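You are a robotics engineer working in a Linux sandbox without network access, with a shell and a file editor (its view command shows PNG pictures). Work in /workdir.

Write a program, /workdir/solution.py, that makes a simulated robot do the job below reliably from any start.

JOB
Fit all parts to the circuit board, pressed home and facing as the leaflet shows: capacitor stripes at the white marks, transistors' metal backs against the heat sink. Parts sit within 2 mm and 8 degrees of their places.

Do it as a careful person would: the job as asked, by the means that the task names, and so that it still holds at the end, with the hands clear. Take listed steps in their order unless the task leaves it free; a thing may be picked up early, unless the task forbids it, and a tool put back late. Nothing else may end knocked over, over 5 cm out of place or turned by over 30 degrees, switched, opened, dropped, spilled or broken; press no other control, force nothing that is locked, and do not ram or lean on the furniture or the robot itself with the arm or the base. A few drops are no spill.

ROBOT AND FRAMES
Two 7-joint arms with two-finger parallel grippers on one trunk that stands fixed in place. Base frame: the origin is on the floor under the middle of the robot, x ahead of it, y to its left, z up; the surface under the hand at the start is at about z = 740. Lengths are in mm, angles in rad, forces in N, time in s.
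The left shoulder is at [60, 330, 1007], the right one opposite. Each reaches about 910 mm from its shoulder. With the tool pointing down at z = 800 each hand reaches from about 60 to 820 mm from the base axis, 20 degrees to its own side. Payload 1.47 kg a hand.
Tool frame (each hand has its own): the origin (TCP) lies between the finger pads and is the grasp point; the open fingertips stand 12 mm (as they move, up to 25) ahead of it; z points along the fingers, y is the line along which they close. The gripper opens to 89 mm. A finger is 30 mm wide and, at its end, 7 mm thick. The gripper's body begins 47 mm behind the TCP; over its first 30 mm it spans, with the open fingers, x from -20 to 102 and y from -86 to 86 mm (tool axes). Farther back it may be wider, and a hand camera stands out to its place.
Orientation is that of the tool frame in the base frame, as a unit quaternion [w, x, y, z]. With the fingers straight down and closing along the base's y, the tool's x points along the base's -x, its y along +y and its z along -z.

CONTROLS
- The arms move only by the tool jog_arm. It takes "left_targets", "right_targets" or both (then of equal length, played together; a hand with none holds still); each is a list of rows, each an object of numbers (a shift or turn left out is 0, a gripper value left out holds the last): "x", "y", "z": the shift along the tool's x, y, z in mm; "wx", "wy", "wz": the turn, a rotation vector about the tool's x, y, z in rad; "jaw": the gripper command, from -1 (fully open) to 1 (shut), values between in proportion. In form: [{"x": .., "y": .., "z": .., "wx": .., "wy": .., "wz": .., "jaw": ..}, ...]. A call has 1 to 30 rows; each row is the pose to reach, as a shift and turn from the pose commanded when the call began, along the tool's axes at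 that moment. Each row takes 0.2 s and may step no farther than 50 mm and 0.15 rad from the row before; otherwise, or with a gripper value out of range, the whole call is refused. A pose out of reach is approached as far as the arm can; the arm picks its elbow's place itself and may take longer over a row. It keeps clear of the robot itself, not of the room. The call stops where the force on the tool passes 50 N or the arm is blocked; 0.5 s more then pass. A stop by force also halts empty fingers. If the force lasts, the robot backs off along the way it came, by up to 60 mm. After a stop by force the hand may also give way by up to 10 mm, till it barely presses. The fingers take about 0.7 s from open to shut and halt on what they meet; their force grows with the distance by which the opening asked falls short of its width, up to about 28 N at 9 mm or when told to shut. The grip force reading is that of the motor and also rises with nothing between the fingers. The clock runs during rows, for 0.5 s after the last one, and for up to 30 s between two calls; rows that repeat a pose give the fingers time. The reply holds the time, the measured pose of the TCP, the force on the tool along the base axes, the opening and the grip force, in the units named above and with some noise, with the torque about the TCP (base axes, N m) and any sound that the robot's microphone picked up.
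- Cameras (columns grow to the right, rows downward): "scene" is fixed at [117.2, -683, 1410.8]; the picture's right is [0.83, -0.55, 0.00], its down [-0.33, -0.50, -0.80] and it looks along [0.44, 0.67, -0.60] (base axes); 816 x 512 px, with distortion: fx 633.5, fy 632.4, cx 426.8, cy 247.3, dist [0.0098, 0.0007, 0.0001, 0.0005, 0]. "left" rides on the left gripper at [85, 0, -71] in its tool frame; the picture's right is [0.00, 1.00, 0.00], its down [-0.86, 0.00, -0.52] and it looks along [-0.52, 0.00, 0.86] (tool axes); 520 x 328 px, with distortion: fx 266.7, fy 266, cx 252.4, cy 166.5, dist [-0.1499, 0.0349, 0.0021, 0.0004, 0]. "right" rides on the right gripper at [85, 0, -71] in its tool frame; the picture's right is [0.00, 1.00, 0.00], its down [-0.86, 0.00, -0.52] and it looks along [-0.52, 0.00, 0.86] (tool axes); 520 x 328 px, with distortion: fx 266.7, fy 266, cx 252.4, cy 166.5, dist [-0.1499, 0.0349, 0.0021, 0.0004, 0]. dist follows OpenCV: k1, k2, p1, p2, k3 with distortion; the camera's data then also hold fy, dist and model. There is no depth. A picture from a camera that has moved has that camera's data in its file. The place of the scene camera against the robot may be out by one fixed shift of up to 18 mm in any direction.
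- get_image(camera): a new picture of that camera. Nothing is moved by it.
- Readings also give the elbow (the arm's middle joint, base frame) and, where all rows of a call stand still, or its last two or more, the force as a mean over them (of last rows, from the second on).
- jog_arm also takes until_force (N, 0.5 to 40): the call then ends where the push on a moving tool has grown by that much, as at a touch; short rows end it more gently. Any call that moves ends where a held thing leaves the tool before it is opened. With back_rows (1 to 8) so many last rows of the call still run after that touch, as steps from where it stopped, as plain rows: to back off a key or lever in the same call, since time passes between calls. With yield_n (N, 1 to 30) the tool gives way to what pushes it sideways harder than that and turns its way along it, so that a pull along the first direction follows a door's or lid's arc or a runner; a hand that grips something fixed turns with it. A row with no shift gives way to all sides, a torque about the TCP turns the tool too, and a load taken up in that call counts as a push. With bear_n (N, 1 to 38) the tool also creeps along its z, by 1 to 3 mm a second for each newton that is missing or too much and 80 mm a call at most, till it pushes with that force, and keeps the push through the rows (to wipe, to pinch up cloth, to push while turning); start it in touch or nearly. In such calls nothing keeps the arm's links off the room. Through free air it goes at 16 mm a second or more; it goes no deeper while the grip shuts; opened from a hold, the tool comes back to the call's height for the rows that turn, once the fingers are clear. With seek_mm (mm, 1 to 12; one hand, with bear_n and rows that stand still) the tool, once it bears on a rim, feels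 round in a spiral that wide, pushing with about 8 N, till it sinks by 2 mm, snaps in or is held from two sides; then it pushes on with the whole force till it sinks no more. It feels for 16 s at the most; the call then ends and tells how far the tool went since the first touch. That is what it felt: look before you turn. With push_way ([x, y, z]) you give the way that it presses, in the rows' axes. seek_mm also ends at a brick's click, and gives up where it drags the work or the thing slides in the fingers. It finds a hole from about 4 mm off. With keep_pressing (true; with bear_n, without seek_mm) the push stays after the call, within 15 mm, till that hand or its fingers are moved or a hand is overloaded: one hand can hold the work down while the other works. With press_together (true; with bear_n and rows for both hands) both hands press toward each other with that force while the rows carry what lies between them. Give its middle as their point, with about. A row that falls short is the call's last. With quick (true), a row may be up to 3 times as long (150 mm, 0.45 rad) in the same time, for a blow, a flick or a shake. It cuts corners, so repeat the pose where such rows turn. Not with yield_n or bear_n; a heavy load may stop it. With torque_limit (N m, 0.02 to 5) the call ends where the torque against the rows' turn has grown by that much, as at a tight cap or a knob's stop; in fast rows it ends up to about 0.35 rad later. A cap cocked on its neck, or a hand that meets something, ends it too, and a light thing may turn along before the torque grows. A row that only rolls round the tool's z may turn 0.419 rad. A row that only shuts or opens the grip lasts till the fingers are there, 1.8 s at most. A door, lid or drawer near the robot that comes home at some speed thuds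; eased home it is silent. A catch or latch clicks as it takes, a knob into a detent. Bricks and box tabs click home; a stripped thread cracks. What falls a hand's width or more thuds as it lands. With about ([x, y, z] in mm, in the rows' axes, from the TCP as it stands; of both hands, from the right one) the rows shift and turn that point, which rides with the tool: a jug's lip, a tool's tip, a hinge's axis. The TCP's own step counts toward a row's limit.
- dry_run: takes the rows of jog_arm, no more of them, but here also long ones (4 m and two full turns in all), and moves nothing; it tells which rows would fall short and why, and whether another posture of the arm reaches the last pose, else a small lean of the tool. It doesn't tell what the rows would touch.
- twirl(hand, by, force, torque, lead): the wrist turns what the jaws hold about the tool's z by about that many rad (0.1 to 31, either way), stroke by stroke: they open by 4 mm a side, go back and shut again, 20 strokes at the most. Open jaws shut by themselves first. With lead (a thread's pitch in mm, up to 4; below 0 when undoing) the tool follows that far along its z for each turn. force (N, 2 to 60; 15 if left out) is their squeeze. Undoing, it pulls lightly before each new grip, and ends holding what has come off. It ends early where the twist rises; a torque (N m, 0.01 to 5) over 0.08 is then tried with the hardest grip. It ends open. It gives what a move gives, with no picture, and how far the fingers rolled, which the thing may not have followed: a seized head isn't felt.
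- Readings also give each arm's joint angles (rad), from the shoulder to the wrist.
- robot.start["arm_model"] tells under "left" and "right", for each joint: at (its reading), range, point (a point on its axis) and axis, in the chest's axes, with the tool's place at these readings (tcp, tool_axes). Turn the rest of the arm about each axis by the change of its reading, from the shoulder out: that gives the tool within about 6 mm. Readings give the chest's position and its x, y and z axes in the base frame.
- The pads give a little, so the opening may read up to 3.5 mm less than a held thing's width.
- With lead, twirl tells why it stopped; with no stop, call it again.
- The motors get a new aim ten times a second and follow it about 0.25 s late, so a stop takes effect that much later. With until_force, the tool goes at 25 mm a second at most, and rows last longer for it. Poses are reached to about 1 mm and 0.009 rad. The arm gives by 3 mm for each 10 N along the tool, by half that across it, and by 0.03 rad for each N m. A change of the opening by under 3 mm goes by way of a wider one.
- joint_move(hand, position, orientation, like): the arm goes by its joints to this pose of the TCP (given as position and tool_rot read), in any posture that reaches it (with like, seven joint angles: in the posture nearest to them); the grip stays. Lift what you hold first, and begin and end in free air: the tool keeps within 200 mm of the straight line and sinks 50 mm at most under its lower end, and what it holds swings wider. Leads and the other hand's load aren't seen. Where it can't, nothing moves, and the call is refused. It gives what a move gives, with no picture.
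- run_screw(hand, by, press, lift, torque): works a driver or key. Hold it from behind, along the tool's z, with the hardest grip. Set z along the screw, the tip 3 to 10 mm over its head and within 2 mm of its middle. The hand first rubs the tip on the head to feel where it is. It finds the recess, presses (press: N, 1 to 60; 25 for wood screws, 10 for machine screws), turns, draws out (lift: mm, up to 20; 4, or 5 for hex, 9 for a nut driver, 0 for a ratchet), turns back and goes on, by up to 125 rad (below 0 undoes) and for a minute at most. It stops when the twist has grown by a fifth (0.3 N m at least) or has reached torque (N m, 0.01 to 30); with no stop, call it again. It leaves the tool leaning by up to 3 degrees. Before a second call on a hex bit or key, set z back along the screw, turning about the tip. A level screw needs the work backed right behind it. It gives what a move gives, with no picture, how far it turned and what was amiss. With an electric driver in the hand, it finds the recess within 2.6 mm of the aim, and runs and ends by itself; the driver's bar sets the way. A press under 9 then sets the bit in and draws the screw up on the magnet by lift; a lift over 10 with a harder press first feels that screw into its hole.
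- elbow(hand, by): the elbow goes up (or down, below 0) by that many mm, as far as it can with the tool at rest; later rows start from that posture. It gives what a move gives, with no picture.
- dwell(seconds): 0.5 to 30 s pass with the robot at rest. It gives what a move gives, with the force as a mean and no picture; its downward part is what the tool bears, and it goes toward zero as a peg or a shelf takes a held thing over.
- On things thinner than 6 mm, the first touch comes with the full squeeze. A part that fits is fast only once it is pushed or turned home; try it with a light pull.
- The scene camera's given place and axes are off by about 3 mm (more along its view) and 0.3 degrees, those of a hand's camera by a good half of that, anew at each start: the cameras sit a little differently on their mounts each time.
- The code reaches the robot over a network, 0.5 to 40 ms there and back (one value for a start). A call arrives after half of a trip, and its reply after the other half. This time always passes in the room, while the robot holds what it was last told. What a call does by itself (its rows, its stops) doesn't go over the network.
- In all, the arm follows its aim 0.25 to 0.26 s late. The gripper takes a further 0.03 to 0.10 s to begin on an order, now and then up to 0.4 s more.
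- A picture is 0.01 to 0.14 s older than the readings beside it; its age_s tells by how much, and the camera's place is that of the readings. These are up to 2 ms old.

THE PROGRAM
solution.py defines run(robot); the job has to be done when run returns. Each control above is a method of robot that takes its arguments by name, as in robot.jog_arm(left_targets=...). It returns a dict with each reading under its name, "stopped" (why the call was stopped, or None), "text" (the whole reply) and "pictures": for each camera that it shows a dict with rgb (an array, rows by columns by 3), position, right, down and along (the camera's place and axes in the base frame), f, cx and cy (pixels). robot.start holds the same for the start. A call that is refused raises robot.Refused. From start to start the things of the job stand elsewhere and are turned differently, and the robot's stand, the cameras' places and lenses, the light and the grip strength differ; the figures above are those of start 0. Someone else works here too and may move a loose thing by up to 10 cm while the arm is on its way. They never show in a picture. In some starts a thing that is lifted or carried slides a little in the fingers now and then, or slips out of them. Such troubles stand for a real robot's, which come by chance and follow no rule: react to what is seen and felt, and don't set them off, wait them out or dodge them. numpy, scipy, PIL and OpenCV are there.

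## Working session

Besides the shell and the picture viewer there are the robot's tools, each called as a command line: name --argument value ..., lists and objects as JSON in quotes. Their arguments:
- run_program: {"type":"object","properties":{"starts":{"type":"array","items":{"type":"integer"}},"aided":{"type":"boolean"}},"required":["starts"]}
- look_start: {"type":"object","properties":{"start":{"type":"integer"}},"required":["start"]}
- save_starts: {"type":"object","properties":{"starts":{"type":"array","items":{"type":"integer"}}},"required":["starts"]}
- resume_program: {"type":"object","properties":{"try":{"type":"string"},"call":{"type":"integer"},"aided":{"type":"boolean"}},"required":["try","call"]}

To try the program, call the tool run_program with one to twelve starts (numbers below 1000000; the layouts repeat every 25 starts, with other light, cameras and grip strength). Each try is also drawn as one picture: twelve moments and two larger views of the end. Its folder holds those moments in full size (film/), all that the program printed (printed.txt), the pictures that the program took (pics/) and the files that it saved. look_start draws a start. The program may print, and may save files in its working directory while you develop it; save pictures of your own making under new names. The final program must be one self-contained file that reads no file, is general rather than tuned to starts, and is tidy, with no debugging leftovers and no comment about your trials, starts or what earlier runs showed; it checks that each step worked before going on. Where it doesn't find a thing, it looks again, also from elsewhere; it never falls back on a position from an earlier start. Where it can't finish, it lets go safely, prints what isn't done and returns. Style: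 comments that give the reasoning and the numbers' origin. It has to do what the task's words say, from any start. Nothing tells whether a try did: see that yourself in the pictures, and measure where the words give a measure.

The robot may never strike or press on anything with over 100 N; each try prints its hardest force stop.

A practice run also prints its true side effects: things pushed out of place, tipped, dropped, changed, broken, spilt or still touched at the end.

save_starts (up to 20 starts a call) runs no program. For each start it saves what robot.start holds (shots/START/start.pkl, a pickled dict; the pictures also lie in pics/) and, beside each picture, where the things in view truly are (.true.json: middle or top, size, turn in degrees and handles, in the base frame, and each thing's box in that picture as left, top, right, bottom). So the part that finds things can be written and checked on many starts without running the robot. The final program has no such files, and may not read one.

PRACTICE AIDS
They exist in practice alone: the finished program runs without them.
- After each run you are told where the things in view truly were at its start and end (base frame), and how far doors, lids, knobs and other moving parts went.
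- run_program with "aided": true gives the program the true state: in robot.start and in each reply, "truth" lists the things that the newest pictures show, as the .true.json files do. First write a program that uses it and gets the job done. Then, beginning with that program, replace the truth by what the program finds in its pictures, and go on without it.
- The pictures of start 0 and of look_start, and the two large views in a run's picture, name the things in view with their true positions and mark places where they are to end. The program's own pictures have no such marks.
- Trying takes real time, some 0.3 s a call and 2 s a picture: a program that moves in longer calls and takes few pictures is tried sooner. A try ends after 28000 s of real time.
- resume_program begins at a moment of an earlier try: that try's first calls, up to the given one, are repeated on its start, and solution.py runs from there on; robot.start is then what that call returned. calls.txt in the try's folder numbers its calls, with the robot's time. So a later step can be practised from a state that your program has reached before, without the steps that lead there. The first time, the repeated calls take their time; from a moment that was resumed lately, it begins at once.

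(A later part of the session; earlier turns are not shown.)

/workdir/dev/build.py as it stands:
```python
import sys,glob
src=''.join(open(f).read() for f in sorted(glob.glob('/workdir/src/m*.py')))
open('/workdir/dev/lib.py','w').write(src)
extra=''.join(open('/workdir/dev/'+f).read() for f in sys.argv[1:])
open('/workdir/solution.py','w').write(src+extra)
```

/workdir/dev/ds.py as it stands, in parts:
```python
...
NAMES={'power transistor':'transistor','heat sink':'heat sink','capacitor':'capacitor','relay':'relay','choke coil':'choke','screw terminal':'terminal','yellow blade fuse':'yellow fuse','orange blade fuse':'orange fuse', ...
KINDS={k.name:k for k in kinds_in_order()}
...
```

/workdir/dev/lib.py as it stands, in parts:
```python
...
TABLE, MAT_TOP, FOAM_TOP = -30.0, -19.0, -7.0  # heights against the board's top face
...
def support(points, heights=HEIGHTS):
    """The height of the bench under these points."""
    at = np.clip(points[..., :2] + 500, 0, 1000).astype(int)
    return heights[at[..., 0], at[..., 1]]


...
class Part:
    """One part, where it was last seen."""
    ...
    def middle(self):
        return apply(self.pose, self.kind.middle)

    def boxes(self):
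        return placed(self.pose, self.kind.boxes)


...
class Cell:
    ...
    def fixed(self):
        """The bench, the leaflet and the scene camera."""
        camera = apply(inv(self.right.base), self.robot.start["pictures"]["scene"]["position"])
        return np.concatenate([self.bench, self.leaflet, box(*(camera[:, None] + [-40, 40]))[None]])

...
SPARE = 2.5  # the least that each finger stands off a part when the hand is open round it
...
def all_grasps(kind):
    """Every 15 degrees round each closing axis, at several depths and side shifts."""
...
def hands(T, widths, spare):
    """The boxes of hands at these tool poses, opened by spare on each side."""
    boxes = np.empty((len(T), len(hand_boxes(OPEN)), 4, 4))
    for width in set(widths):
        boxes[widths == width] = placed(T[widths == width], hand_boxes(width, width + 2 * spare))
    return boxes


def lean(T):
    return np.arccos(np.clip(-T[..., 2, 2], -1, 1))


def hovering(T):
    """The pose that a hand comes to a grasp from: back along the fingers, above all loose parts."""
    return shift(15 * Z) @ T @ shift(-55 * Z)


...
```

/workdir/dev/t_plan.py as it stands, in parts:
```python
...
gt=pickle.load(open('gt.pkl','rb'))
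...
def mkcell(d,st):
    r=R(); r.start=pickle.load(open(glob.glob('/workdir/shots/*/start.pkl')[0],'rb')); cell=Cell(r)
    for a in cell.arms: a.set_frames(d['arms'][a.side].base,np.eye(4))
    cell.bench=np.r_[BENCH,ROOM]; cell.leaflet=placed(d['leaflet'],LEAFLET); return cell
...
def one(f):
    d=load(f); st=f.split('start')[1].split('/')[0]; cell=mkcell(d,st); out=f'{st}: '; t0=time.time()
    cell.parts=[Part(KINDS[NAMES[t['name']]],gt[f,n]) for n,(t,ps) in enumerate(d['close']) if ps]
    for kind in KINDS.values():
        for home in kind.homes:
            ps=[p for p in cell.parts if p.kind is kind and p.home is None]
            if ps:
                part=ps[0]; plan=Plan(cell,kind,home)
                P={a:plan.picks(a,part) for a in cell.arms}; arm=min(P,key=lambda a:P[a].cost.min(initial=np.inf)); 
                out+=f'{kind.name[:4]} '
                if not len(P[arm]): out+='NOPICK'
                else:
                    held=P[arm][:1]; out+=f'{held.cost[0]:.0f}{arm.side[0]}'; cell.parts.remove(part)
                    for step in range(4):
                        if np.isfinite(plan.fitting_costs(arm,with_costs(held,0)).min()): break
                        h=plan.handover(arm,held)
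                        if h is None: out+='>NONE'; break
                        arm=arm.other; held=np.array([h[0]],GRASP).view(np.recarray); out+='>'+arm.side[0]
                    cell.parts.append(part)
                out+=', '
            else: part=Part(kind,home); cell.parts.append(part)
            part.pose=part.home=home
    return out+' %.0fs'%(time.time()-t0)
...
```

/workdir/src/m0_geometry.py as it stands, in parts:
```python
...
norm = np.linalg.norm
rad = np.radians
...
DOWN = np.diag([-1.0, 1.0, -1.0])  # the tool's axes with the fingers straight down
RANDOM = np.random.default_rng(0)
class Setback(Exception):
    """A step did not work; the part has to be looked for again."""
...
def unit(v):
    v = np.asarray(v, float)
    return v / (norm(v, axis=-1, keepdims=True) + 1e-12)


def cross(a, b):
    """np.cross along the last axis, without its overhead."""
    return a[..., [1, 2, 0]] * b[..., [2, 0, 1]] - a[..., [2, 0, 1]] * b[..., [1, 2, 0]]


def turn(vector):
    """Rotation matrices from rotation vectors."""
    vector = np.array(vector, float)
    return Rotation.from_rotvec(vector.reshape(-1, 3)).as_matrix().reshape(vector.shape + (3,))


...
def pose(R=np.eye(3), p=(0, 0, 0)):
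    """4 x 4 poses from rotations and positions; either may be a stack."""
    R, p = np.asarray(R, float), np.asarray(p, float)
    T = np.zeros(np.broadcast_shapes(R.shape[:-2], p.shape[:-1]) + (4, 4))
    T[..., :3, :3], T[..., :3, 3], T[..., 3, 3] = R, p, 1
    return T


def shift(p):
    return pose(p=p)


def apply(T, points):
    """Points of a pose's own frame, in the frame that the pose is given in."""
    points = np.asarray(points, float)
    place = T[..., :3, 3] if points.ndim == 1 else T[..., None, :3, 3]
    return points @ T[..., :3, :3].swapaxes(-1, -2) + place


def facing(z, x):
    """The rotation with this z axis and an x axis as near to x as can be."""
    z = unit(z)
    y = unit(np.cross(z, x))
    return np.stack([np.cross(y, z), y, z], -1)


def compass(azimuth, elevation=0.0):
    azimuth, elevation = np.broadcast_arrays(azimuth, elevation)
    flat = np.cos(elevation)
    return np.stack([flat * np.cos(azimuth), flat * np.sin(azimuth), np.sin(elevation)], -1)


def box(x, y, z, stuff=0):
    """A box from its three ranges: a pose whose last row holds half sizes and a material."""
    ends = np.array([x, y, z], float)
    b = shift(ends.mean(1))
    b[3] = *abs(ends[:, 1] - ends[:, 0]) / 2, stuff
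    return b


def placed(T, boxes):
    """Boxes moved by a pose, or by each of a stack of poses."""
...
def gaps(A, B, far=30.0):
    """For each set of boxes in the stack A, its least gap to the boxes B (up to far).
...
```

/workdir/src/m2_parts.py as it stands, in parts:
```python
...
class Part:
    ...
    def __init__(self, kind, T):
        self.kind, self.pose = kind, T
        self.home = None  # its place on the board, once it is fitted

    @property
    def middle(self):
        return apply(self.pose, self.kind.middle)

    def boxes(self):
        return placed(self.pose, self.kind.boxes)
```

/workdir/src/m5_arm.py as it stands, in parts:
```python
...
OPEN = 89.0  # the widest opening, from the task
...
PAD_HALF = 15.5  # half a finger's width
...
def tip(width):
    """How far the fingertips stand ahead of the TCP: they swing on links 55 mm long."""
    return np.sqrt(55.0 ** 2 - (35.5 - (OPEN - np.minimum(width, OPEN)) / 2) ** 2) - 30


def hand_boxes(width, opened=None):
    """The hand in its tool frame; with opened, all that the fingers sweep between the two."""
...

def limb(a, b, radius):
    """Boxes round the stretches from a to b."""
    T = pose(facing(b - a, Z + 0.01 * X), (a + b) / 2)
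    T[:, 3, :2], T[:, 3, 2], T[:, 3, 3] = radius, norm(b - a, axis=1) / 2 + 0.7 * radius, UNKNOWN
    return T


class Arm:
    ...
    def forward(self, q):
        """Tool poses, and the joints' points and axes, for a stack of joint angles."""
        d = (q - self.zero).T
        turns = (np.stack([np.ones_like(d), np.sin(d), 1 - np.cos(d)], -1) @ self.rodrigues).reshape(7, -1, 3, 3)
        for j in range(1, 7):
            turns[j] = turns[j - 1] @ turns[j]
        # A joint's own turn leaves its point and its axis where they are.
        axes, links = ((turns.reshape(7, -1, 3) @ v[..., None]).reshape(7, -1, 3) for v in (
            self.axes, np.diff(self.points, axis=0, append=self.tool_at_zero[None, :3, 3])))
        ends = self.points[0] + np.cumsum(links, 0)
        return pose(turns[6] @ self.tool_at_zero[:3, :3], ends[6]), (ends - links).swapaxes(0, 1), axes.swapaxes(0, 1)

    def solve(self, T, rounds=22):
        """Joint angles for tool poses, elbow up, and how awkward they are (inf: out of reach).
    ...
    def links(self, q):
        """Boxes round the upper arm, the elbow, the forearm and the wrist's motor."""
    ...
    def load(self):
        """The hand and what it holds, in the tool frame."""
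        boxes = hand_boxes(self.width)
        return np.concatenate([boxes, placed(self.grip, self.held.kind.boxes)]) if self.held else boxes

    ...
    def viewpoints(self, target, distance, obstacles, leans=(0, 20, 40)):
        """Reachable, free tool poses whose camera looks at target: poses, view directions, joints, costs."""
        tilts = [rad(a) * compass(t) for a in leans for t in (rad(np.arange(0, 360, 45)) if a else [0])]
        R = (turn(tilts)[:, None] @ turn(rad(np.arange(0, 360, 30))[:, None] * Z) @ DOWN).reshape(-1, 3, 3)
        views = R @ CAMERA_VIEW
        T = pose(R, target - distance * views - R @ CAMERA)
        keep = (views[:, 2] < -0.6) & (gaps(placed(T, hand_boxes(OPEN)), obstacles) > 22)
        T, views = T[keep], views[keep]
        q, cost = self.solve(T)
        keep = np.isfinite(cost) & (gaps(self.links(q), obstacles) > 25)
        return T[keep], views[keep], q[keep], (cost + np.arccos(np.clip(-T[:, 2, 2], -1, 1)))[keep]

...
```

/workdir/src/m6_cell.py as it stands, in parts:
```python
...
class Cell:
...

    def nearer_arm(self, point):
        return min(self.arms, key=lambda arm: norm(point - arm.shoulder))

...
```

```bash
cd /workdir/dev; export OMP_NUM_THREADS=1 OPENBLAS_NUM_THREADS=1; cat > t_np.py <<'E'
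from t_plan import *
for st,name in (('2','heat sink'),('7','capacitor'),('9','choke'),('22','orange fuse')):
    f=f'/workdir/runs/009_start{st}/data.pkl'; d=load(f); cell=mkcell(d,st)
    cell.parts=[Part(KINDS[NAMES[t['name']]],gt[f,n]) for n,(t,ps) in enumerate(d['close']) if ps]
    print(st,'board',d['b0'],'leaflet',d['leaflet'][:3,3].round(),np.degrees(np.arctan2(d['leaflet'][1,0],d['leaflet'][0,0])).round())
    for p in cell.parts:
        if p.kind.name!=name: continue
        print(' ',p.middle.round(),'z',p.pose[:3,2],'x',p.pose[:3,0])
        g=all_grasps(p.kind); T=p.pose@g.pose; k=lean(T)<rad(62); g,T=g[k],T[k]
        for arm in cell.arms:
            H=hands(T,g.width,SPARE)
            a=gaps(H,cell.bench)>1.2; b=gaps(H,cell.leaflet)>1.2
            loose=np.concatenate([q.boxes() for q in cell.parts if q is not p]); c=gaps(H,loose)>-4
            q,co=arm.solve(T); r=np.isfinite(co); q2,co2=arm.solve(hovering(T)); r2=np.isfinite(co2); l=gaps(arm.links(q),cell.fixed())>15
            print('    ',arm.side,'dist',norm((p.middle-arm.shoulder)[:2]).round(),len(g),'bench',a.sum(),'leaf',b.sum(),'loose',c.sum(),'all3',(a&b&c).sum(),'reach',r.sum(),'hover',(r&r2).sum(),'links',(r&r2&l).sum(),'| bench&reach',(a&r).sum(),'leaf&reach',(b&r).sum(),'all',(a&b&c&r&r2&l).sum())
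E
python3 t_np.py
```

```text
2 board [595.  61. 770.] leaflet [222.  78. -29.] -3.0
  [158. 286. -19.] z [ 1.    0.03 -0.07] x [0.07 0.01 1.  ]
     left dist 694.0 138 bench 51 leaf 138 loose 138 all3 51 reach 72 hover 0 links 0 | bench&reach 30 leaf&reach 72 all 0
     right dist 969.0 138 bench 51 leaf 138 loose 138 all3 51 reach 0 hover 0 links 0 | bench&reach 0 leaf&reach 0 all 0
7 board [545.  61. 770.] leaflet [208. -55. -29.] -2.0
  [  81. -139.   -7.] z [-0.99  0.12 -0.  ] x [-0.03 -0.27  0.96]
     left dist 698.0 4532 bench 0 leaf 3461 loose 4276 all3 0 reach 2165 hover 2062 links 1968 | bench&reach 0 leaf&reach 2159 all 0
     right dist 618.0 4532 bench 0 leaf 3461 loose 4276 all3 0 reach 2730 hover 2517 links 2473 | bench&reach 0 leaf&reach 2639 all 0
  [ 190. -157.  -17.] z [-0.1   0.99  0.  ] x [0.87 0.09 0.48]
     left dist 798.0 4372 bench 384 leaf 472 loose 3727 all3 0 reach 1104 hover 1098 links 924 | bench&reach 29 leaf&reach 336 all 0
     right dist 712.0 4372 bench 384 leaf 472 loose 3727 all3 0 reach 1932 hover 1839 links 1651 | bench&reach 201 leaf&reach 402 all 0
  [ 145. -274.  -11.] z [-0.8   0.11  0.59] x [ 0.55 -0.23  0.8 ]
     left dist 832.0 4304 bench 704 leaf 3307 loose 4182 all3 529 reach 855 hover 771 links 643 | bench&reach 17 leaf&reach 825 all 17
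     right dist 639.0 4304 bench 704 leaf 3307 loose 4182 all3 529 reach 2790 hover 2620 links 2610 | bench&reach 445 leaf&reach 2605 all 356
9 board [495.  11. 770.] leaflet [216.  94. -29.] 2.0
  [-97. -72. -11.] z [ 0.5  -0.86 -0.05] x [ 0.03  0.08 -1.  ]
     left dist 518.0 652 bench 0 leaf 652 loose 628 all3 0 reach 308 hover 301 links 301 | bench&reach 0 leaf&reach 308 all 0
     right dist 433.0 652 bench 0 leaf 652 loose 628 all3 0 reach 652 hover 652 links 652 | bench&reach 0 leaf&reach 652 all 0
22 board [695.  61. 770.] leaflet [194. 116. -29.] -5.0
  [ 126. -371.  -20.] z [-0.4  -0.84 -0.36] x [ 0.   -0.39  0.92]
     left dist 994.0 1216 bench 87 leaf 1212 loose 952 all3 87 reach 0 hover 0 links 0 | bench&reach 0 leaf&reach 0 all 0
     right dist 762.0 1216 bench 87 leaf 1212 loose 952 all3 87 reach 170 hover 169 links 169 | bench&reach 0 leaf&reach 170 all 0
```

```bash
cd /workdir/dev; export OMP_NUM_THREADS=1 OPENBLAS_NUM_THREADS=1; cat > t_np2.py <<'E'
from t_plan import *
st='2';f=f'/workdir/runs/009_start{st}/data.pkl'; d=load(f); cell=mkcell(d,st)
p=[Part(KINDS[NAMES[t['name']]],gt[f,n]) for n,(t,ps) in enumerate(d['close']) if ps and 'sink' in t['name']][0]
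arm=cell.left; print(arm.range.T, arm.shoulder)
g=all_grasps(p.kind); T=p.pose@g.pose; k=(lean(T)<rad(62))&(gaps(hands(T,g.width,SPARE),cell.bench)>1.2); g,T=g[k],T[k]
q,c=arm.solve(T); q2,c2=arm.solve(hovering(T))
for i in range(0,len(g),5): print(T[i,:3,3].round(),T[i,:3,2],q[i],c[i].round(1),q2[i],norm(arm.forward(q2[i:i+1])[0][0,:3,3]-hovering(T[i])[:3,3]).round(1))
print(arm.forward(q[:1])[1][0].round())
E
python3 t_np2.py
```

```text
[[-3.05 -2.02 -3.05 -0.05 -3.05 -1.66 -3.05]
 [ 3.05  2.06  3.05  3.16  3.05  3.11  3.05]] [-535.2   270.02  238.47]
[158. 368.  10.] [-0.03 -0.72 -0.7 ] [-0.41  1.59  0.15  0.14  0.55  1.74  1.27] inf [-0.42  0.2   0.    1.3   0.    1.    0.  ] 432.9
[160. 287.   9.] [-0.07 -0.01 -1.  ] [-0.03  1.16  0.    0.77  0.01  1.28  1.57] 0.5 [-0.03  1.19  0.    0.51  0.01  1.51  1.57] 0.0
[160. 287.   6.] [-0.07 -0.01 -1.  ] [-0.03  1.16  0.    0.78  0.01  1.28 -1.57] 0.5 [-0.03  1.18  0.    0.55  0.01  1.49 -1.57] 0.0
[160. 304.   6.] [-0.07 -0.01 -1.  ] [-0.05  1.16  0.    0.78  0.01  1.28  1.55] 0.5 [-0.05  1.18  0.    0.54  0.01  1.49  1.55] 0.0
[161. 270.   8.] [-0.07 -0.01 -1.  ] [-0.01  1.16  0.    0.77  0.01  1.28 -1.55] 0.5 [-0.01  1.19  0.    0.51  0.01  1.51 -1.54] 0.0
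[159. 323.   7.] [-0.07 -0.01 -1.  ] [-0.08  1.17  0.    0.76  0.01  1.29  1.52] 0.6 [-0.08  1.21  0.    0.48  0.01  1.52  1.52] 0.0
[161. 251.  10.] [-0.07 -0.01 -1.  ] [ 0.02  1.17  0.    0.75  0.01  1.29 -1.52] 0.6 [ 0.02  1.24  0.    0.41  0.01  1.56 -1.52] 0.1
[161. 262.   8.] [-0.08  0.25 -0.97] [ 0.09  1.23 -0.    0.66 -0.25  1.36  1.75] inf [ 0.12  1.22 -0.05  0.49 -0.2   1.54  1.72] 4.5
[162. 229.  10.] [-0.08  0.49 -0.87] [ 0.26  1.24 -0.13  0.68 -0.35  1.42 -1.26] inf [ 0.27  1.51 -0.11  0.05 -0.35  1.8  -1.37] 41.1
[163. 208.   9.] [-0.07  0.7  -0.71] [ 0.34  1.59 -0.15  0.12 -0.53  1.74  1.87] inf [0.36 0.2  0.   1.3  0.   1.   0.  ] 432.8
[163. 208.   8.] [-0.06  0.86 -0.51] [0.37 0.2  0.   1.3  0.   1.   0.  ] inf [0.43 0.2  0.   1.3  0.   1.   0.  ] 456.5
[[-535.  270.  238.]
 [-535.  270.  238.]
 [-266.  385.  234.]
 [-264.  378.  182.]
 [  57.  520.  204.]
 [  57.  520.  204.]
 [ 125.  471.  114.]]
```

```bash
cd /workdir; export OMP_NUM_THREADS=1 OPENBLAS_NUM_THREADS=1
cat > src/m7_plan.py <<'E'


# ---------------------------------------------------------------- choosing grasps
# A grasp is the tool's pose in the part's frame, the width held and a cost. Costs are in
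# one loose unit: 1 is about what a lean of 35 degrees or a 4 mm shallow grip adds in risk.

GRASP = np.dtype([("pose", float, (4, 4)), ("width", float), ("cost", float)])
PASS_COST = 2.5  # of handing a part from one hand to the other
PICK_SPARE, RELEASE_SPARE = 2.5, 1.3  # the least that each finger stands off a part when the hand is open


def grasp_list(rows):
    return np.array(rows, GRASP).view(np.recarray)


def joined(*lists):
    return np.concatenate(lists).view(np.recarray)


def with_costs(grasps, cost):
    grasps = grasps.copy()
    grasps.cost = cost
    return grasps


def sample(grasps, count):
    """Some of the grasps that are possible: the cheapest, and others of every sort."""
    grasps = grasps[np.isfinite(grasps.cost)]
    order = np.argsort(grasps.cost)
    return grasps[np.r_[order[:count // 4], RANDOM.permutation(order[count // 4:])][:count]]


def hands(T, widths, spare):
    """The boxes of hands at these tool poses, with all that they sweep when opened by spare a side."""
    boxes = np.empty((len(T), len(hand_boxes(OPEN)), 4, 4))
    for width in set(widths):
        boxes[widths == width] = placed(T[widths == width], hand_boxes(width, width + 2 * spare))
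    return boxes


def without_clashes(kind, grasps):
    """Nothing but the pads may touch the part; its boxes are up to 1.5 mm too large where it is round."""
    return grasps[gaps(hands(grasps.pose, grasps.width + 3.2, 0)[:, :4], kind.boxes, 1) > 0]


@functools.cache
def square_grasps(kind):
    """Grasps on opposite faces: every 15 degrees round each closing axis, at several depths and side shifts."""
    rows = []
    for axis, width, bulk, extra in kind.holds:
        points = (np.indices((9, 9, 9)).reshape(3, -1).T / 4 - 1) * bulk[3, :3] @ bulk[:3, :3].T
        points = points[abs(points @ axis) < 0.01]
        for z in turn(rad(np.arange(0, 360, 15))[:, None] * axis) @ (X if abs(axis[2]) > 0.5 else Z):
            R = facing(z, np.cross(axis, z))
            across, _, along = (points @ R).T
            half, deep = across.max(), 2 * along.max()
            sides = [0, 17, -17, 36, -36] if half > 40 else [0] + [
                s * (half + PAD_HALF - covered) for covered in (7, 10, 14, 19) if covered < 2 * half - 3 for s in (1, -1)]
            for side, depth in itertools.product(sides, {*np.minimum([5.5, 7, 9, 12, 16, 21], deep + 4), deep - 1.8}):
                end = depth - deep / 2
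                inside = np.minimum(np.minimum(end - along, along - end + 30), PAD_HALF - abs(across - side))
                if inside.max() > 3.5 and depth < 30:
                    touched = points[inside > 0]
                    length = np.sqrt(12 * touched.var(0).sum()) + 0.1
                    lever = norm(bulk[:3, 3] + touched.mean(0) - kind.middle)
                    cost = extra + 4 / inside.max() + 6 / length + lever / 40
                    T = pose(R, bulk[:3, 3] + R @ (side, 0, end - tip(width)))
                    rows += [(T, width, cost), (T @ pose(turn(np.pi * Z)), width, cost)]
    return without_clashes(kind, grasp_list(rows))


def rough_grasps(part):
    """Grasps from above on whatever sticks out, for a part whose faces can't be got at. It will turn in them."""
    kind, rows = part.kind, []
    points = np.r_[kind.corners, kind.points[kind.few]]
    for R in part.pose[:3, :3].T @ np.array([R for R in downward_turns((0, 15, 30, 45), 15) if abs(R[2, 1]) < 0.3]):
        p = (points - kind.middle) @ R
        for side, depth in itertools.product((0, 9, -9, 16, -16), (5, 7, 10, 14, 20)):
            end = p[:, 2].min() + depth
            inside = np.minimum(end - p[:, 2], PAD_HALF - abs(p[:, 0] - side))
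            near, firm = p[inside > -1, 1], p[inside > 2.5]
            # The widest points must lie well inside the pads, and so nearly opposite that friction holds.
            if len(firm) and max(5, np.ptp(near) - 1) < np.ptp(firm[:, 1]) < 70:
                a, b = (firm[s * firm[:, 1] > (s * firm[:, 1]).max() - 0.7].mean(0) for s in (1, -1))
                width, skew = np.ceil(np.ptp(near)), norm((a - b)[::2]) / (a - b)[1]
                T = pose(R, kind.middle + R @ (side, (near.max() + near.min()) / 2, end - tip(width)))
                rows += [(T, width, 3 + 8 * skew + 10 / depth + norm(a + b) / 40)] * int(skew < 0.6)
    return grasp_list(rows)


def lean(T):
    return np.arccos(np.clip(-T[..., 2, 2], -1, 1))


def hovering(arm, T):
    """The pose that a hand comes to a grasp from: above all loose parts, and easier to reach."""
    return shift(15 * Z + 15 * unit((arm.shoulder - T[..., :3, 3]) * (1, 1, 0))) @ T @ shift(-55 * Z)


def reach_costs(arm, P, grasps, most_lean, spare, hard, soft=()):
    """What it costs to hold a part that is at P in these ways; inf where it can't be done.

    The hand must clear the hard boxes. It may brush the soft ones, the other loose parts.
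    """
    T = P @ grasps.pose
    cost = np.where(lean(T) < most_lean, grasps.cost + (lean(T) / rad(35)) ** 2, np.inf)
    for boxes, least in ((hard, 1.2), (soft, -4)):
        k = np.flatnonzero(np.isfinite(cost))
        if len(k) and len(boxes):
            near = boxes[gaps(boxes[:, None], box(*(P[:3, 3, None] + [-330, 330]))[None], 1) < 1]
            gap = gaps(hands(T[k], grasps.width[k], spare), near, 4)
            cost[k] += np.where(gap > least, 0.06 * (4 - gap) ** 2 + 3 * (gap < 1), np.inf)
    # Solving for the joints is slow, so only the 150 best and 350 others are tried.
    k = np.argsort(cost)[:np.isfinite(cost).sum()]
    k = np.r_[k[:150], RANDOM.permutation(k[150:])[:350]]
    total, awkward = np.full(len(cost), np.inf), np.zeros(len(cost))
    for poses in (T, hovering(arm, T)):
        q, more = arm.solve(poses[k])
        awkward[k] += more / 2
        k = k[np.isfinite(more) & (gaps(arm.links(q), hard, 15) >= 15)]
    total[k] = cost[k] + awkward[k]
    return total


def passing_costs(givers, takers):
    """For each pair of grasps, the taker's cost plus that of passing; inf where the jaws would meet."""
    def jaws(grasps):
        boxes = grasps.pose @ shift((tip(grasps.width)[:, None] - 20) * Z)
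        boxes[:, 3, :3] = np.array([PAD_HALF, 6.5, 20]) + grasps.width[:, None] / 2 * Y
        return boxes[:, None]

    i, j = np.indices((len(givers), len(takers))).reshape(2, -1)
    # The hands' bodies need their fingers to point at least 70 degrees apart.
    apart = np.arccos(np.clip((givers.pose[i, :3, 2] * takers.pose[j, :3, 2]).sum(1), -1, 1))
    gap = np.full(len(i), -1.0)
    k = np.flatnonzero(apart > rad(70))
    gap[k] = gaps(jaws(givers)[i[k]], jaws(takers)[j[k]], 5)
    cost = PASS_COST + takers.cost[j] + 0.1 * (5 - gap) ** 2 + 0.3 * abs(apart - rad(105))
    return np.where(gap > 1.8, cost, np.inf).reshape(len(givers), len(takers))


class Plan:
    """The ways to bring a part of one kind to one home, as things stand on the board."""

    def __init__(self, cell, kind, home):
        self.cell, self.kind, self.home = cell, kind, home
        self.hard = np.concatenate([cell.fixed()] + [p.boxes() for p in cell.parts if p.fitted])
        self.grasps, self.known_takers = square_grasps(kind), {}
        self.fitters = {arm: sample(with_costs(self.grasps, self.fitting_costs(arm, self.grasps).min(0)), 160)
                        for arm in cell.arms}

    def fitting_costs(self, arm, grasps):
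        """Of pressing the part home with these grasps, for each way that it may face."""
        off_centre = norm(apply(grasps.pose, 18 * Z)[:, :2], axis=1) / 40
        return np.array([reach_costs(arm, self.home @ way, grasps, rad(48), RELEASE_SPARE, self.hard) + off_centre
                         for way in self.kind.ways])

    def takers(self, arm):
        """Grasps with which this arm may take the part over: to fit it, or to hand it back."""
        if arm not in self.known_takers:
            grasps = sample(self.grasps, 400)
            back = passing_costs(grasps, self.fitters[arm.other]).min(1, initial=np.inf)
            self.known_takers[arm] = joined(self.fitters[arm], sample(with_costs(grasps, grasps.cost + back), 140))
        return self.known_takers[arm]

    def picks(self, arm, part, grasps):
        """Those of the grasps that pick the part up, the best first, with the cost of the whole way home."""
        costs = reach_costs(arm, part.pose, grasps, rad(62), PICK_SPARE, self.hard, self.cell.loose(part))
        grasps = sample(with_costs(grasps, costs), 400)
        onward = self.fitting_costs(arm, with_costs(grasps, 0)).min(0)
        if len(grasps) and (grasps.cost + onward).min() > 4:
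            onward = np.minimum(onward, passing_costs(grasps, self.takers(arm.other)).min(1, initial=np.inf))
        # A part that can't be brought home from where it lies can still be laid down elsewhere.
        grasps.cost += np.minimum(onward, 15)
        return grasps[np.argsort(grasps.cost)]

    def best_pick(self, part):
        """The arm and the grasp to pick the part up with. Grasps like those that failed on it cost more."""
        best = None
        for rough in (False, True):
            if rough and best and best[1].cost < 14:
                break
            grasps = rough_grasps(part) if rough else self.grasps
            for failed in part.failed_grasps:
                grasps = with_costs(grasps, grasps.cost + 3 * (abs(grasps.pose[:, :3, 1] @ failed[:3, 1]) > 0.9)
                                    * (1 + (grasps.pose[:, :3, 2] @ failed[:3, 2] > 0.9)) / 2)
            for arm in self.cell.arms:
                for grasp in self.picks(arm, part, grasps)[:1]:
                    if not best or grasp.cost < best[1].cost:
                        best = arm, grasp
        if not best:
            raise Setback("no hand can get at it")
        return best

    def handover(self, giver, held):
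        """The best taker's grasp for a part held so, and the part's pose for the handover; or None."""
        takers = self.takers(giver.other)
        takers = with_costs(takers, passing_costs(held, takers)[0])
        takers = takers[np.isfinite(takers.cost)]
        takers = takers[gaps(hands(takers.pose, takers.width, 4), hands(held.pose, held.width, 4)[0], 2) > 1.5]
        for taker in takers[np.argsort(takers.cost)][:12]:
            P = meeting_pose(giver, held[0], taker, self.kind)
            if P is not None:
                return taker, P
        return None


def stations(cell):
    """Places for the hands to meet, and their costs: low, and best over the foam, in case a part falls."""
    places = np.array(list(itertools.product((-110, -40), (-200, -100, 0, 100, 200), (90, 130, 180))), float)
    between = np.mean([arm.shoulder[1] for arm in cell.arms])
    return places, places[:, 2] / 150 + 0.3 * (support(places) != FOAM_TOP) + abs(places[:, 1] - between) / 400


def meeting_pose(giver, given, taken, kind):
    """A pose of the part in which both arms reach their grasps, each coming from its own side; or None."""
    a, b = given.pose[:3, 2], taken.pose[:3, 2]
    # Turned so, the fingers form a V that opens upward; it may also lean and swivel.
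    V = facing(-giver.sign * Y, -Z) @ facing(a - b, a + b + (0.003, 0.002, 0.001)).T
    leans = np.arange(0, 360, 30) if norm(a + b) < 0.8 else np.arange(-60, 61, 20)
    R = np.array([turn(rad(swivel) * Z) @ turn(rad(tip_over) * X) @ turn(rad(roll) * Y) @ V
                  for swivel in (-30, 0, 30) for tip_over in (-20, 0, 20) for roll in leans])
    places, cost = stations(giver.cell)
    i, j = RANDOM.integers((len(R), len(places)), size=(260, 2)).T
    P, cost = pose(R[i], places[j] - R[i] @ kind.middle), cost[j]
    obstacles, bodies = giver.cell.obstacles(), []
    for arm, grasp, back in ((giver.other, taken, 60), (giver, given, 60), (giver.other, taken, 0), (giver, given, 0)):
        T = P @ grasp.pose @ shift(-back * Z)
        q, awkward = arm.solve(T)
        body = arm.body(q, T, hand_boxes(grasp.width, grasp.width + 12))
        keep = np.isfinite(awkward) & (gaps(body, obstacles, 25) > 24)
        P, cost, bodies = P[keep], (cost + awkward / 2 + lean(T) ** 2 / 8)[keep], [b[keep] for b in bodies + [body]]
    # The last five boxes are the wrist and the links.
    cost[np.minimum(gaps(bodies[2][:, -5:], bodies[3]), gaps(bodies[3][:, -5:], bodies[2])) < 20] = np.inf
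    return P[cost.argmin()] if np.isfinite(cost).any() else None
E
python3 - <<'E'
s=open('src/m2_parts.py').read()
s=s.replace('''        self.home = None  # its place on the board, once it is fitted
''','''        self.home = None  # its place on the board, once it is fitted
        self.failed_grasps = []

    @property
    def fitted(self):
        return self.home is not None
''')
open('src/m2_parts.py','w').write(s)
s=open('src/m5_arm.py').read()
s=s.replace('''        tilts = [rad(a) * compass(t) for a in leans for t in (rad(np.arange(0, 360, 45)) if a else [0])]
        R = (turn(tilts)[:, None] @ turn(rad(np.arange(0, 360, 30))[:, None] * Z) @ DOWN).reshape(-1, 3, 3)
''','''        R = downward_turns(leans, 30)
''')
s=s.replace('''def limb(a, b, radius):''','''def downward_turns(leans, step):
    """Tool rotations that lean from straight down by these degrees to eight sides, each rolled all round."""
    tilts = [rad(a) * compass(t) for a in leans for t in (rad(np.arange(0, 360, 45)) if a else [0])]
    return (turn(tilts)[:, None] @ turn(rad(np.arange(0, 360, step))[:, None] * Z) @ DOWN).reshape(-1, 3, 3)


def limb(a, b, radius):''')
s=s.replace("(turns.reshape(7, -1, 3) @ v[..., None]).reshape(7, -1, 3)","(turns.reshape(7, 3 * len(q), 3) @ v[..., None]).reshape(7, len(q), 3)").replace(".reshape(7, -1, 3, 3)",".reshape(7, len(q), 3, 3)")
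s=s.replace("        R, t = np.tile","        R, t = np.tile")
open('src/m5_arm.py','w').write(s)
s=open('src/m6_cell.py').read()
s=s.replace('''    def nearer_arm(''','''    def loose(self, but):
        return np.concatenate([np.zeros((0, 4, 4))] + [p.boxes() for p in self.parts if not p.fitted and p is not but])

    def nearer_arm(''')
open('src/m6_cell.py','w').write(s)
s=open('dev/t_plan.py').read()
old=s[s.index("                P={a:plan.picks"):s.index("cell.parts.remove(part)")]
s=s.replace(old,'''                out+=f'{kind.name[:4]} '
                try: arm,g=plan.best_pick(part)
                except Setback: out+='NOPICK'
                else:
                    held=grasp_list([g]); out+=f'{held.cost[0]:.0f}{arm.side[0]}'+('' if any(abs(g.width-h[1])<.01 and abs(h[0]@g.pose[:3,1])>.9999 for h in kind.holds) else '*'); ''').replace('all_grasps','square_grasps')
open('dev/t_plan.py','w').write(s)
E
python3 dev/build.py x_collect.py; cd dev; time python3 t_plan.py 2>&1 | cut -c1-260
```

```text
transistor 3640 0.5; heat sink 1168 0.2; capacitor 16464 3.0; relay 5920 0.5; choke 2758 0.4; terminal 4904 0.6; yellow fuse 4860 0.6; orange fuse 4860 0.6; logic card 1790 0.4; 
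0: tran 0l, tran 0l, heat 6l>r, capa 10r*>l, capa 1r, capa 5r>l, rela 1l, chok 6l>r, term 5l>r, term 5l>r, yell 9r>l, oran 5l>r, logi 1l,  24s
11: tran 0l, tran 0l, heat 6l>r, capa 1r, capa 5r>l, capa 5r>l, rela 4r>l, chok 5l>r, term 6l>r, term 5l>r, yell 6l>r, oran 5r>l, logi 1l,  23s
18: tran 0l, tran 0l, heat 5l>r, capa 5r, capa 8r>l, capa 5r>l, rela 1r, chok 5l>r, term 5l>r, term 5l>r, yell 5l>r, oran 11r>l>r, logi 1l,  23s
2: tran 0l, tran 0l, heat 7l>r, capa 5r>l, capa 4r, capa 5r>l, rela 1l, chok 6l>r, term 6l>r, term 5l>r, yell 6r, oran 9r>l>r, logi 1l,  20s
22: tran 1l, tran 1l, heat 3l, capa 3r, capa 3r, capa 7r>l, rela 8r>l, chok 6r>l, term 6l>r, term 6l>r, yell 5l>r, oran 9r*>l, logi 1l,  17s
24: tran 0l, tran 0l, heat 2l, capa 1l, capa 5r>l, capa 5r>l, rela 4l>r, chok 7l>r, term 3l, term 6l>r, yell 5r>l, oran 9r*>l, logi 1l,  22s
3: tran 0l, tran 0l, heat 6l>r, capa 5r>l, capa 2r, capa 5r>l, rela 1r, chok 5l>r, term 6l>r, term 8l>r, yell 5r>l, oran 5r>l, logi 1l,  18s
4: tran 0l, tran 0l, heat 6l>r, capa 5r>l, capa 5r>l, capa 2r, rela 1l, chok 5r>l, term 5l>r, term 5l>r, yell 6r, oran 4l, logi 1l,  16s
7: tran 0l, tran 0l, heat 6l>r, capa 15r*>l>r, capa 15r*>l>r, capa 5l, rela 4r>l, chok 6r>l, term 5l>r, term 5l>r, yell 5l>r, oran 5l>r, logi 1l,  23s
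8: tran 1l, tran 0l, heat 2l, capa 5r>l, capa 8r>l, capa 5r>l, rela 1l, chok 5l>r, term 6l>r, term 5l>r, yell 6r, oran 6r>l, logi 1l,  20s
9: tran 0l, tran 0l, heat 2l, capa 5r, capa 5r>l, capa 5r>l, rela 1l, chok 10l*>r, term 5l>r, term 13r*>l>r, yell 5l>r, oran 6r>l, logi 1l,  22s
real	2m14.969s
user	3m54.463s
sys	0m0.766s
```

```bash
cd /workdir; df -h . | tail -1; du -sh runs; ls runs/009_start0 runs/009_start0/pics | head -24; ls runs/009_start0/pics | wc -l; head -5 runs/009_start0/calls.txt | cut -c1-200; grep -h -i -m12 "snap\|force" runs/008_start5/printed.txt | cut -c1-330 | head -20; python3 - <<'E'
import pickle
d=pickle.load(open('/workdir/runs/009_start0/data.pkl','rb')); print(d['truth'][3]); print({k:v for k,v in d['cal'][0]['shot'].items() if k!='rgb'})
E
```

```text
/dev/vda        252G  2.2G   79G   3% /
724M	runs
runs/009_start0:
calls.txt
data.pkl
data.pkl.fr
film
film.png
log.txt
pics
printed.txt
solution.py

runs/009_start0/pics:
000_left.json
000_left.png
000_right.json
000_right.png
000_scene.json
000_scene.png
003_right.json
003_right.png
006_right.json
006_right.png
008_right.json
008_right.png
126
1 3.1 s joint_move
2 4.7 s joint_move
3 4.7 s get_image
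4 6.1 s joint_move
5 6.1 s get_image
STOP stopped in row 7 (left hand): the force on the tool changed by as much as was asked; the commanded pose now lies on the row's line, as far along as the tool got
{'name': 'power transistor', 'centre': [540.0, 142.0, 771.0], 'size': [16.0, 5.0, 33.0], 'yaw': -90.0, 'tilt': 0, 'foot_top_z': [755.0, 788.0]}
{'position': array([525.7, -63.1, 982. ]), 'right': array([0.5241, 0.8418, 0.1294]), 'down': array([ 0.8466, -0.5315,  0.0276]), 'along': array([ 0.0921,  0.0951, -0.9912]), 'f': 266.7, 'cx': 252.4, 'cy': 166.5, 'fy': 266.0, 'dist': array([-0.1499,  0.0349,  0.0021,  0.0004,  0.    ]), 'model': 'radial', 'age_s': 0.106}
```

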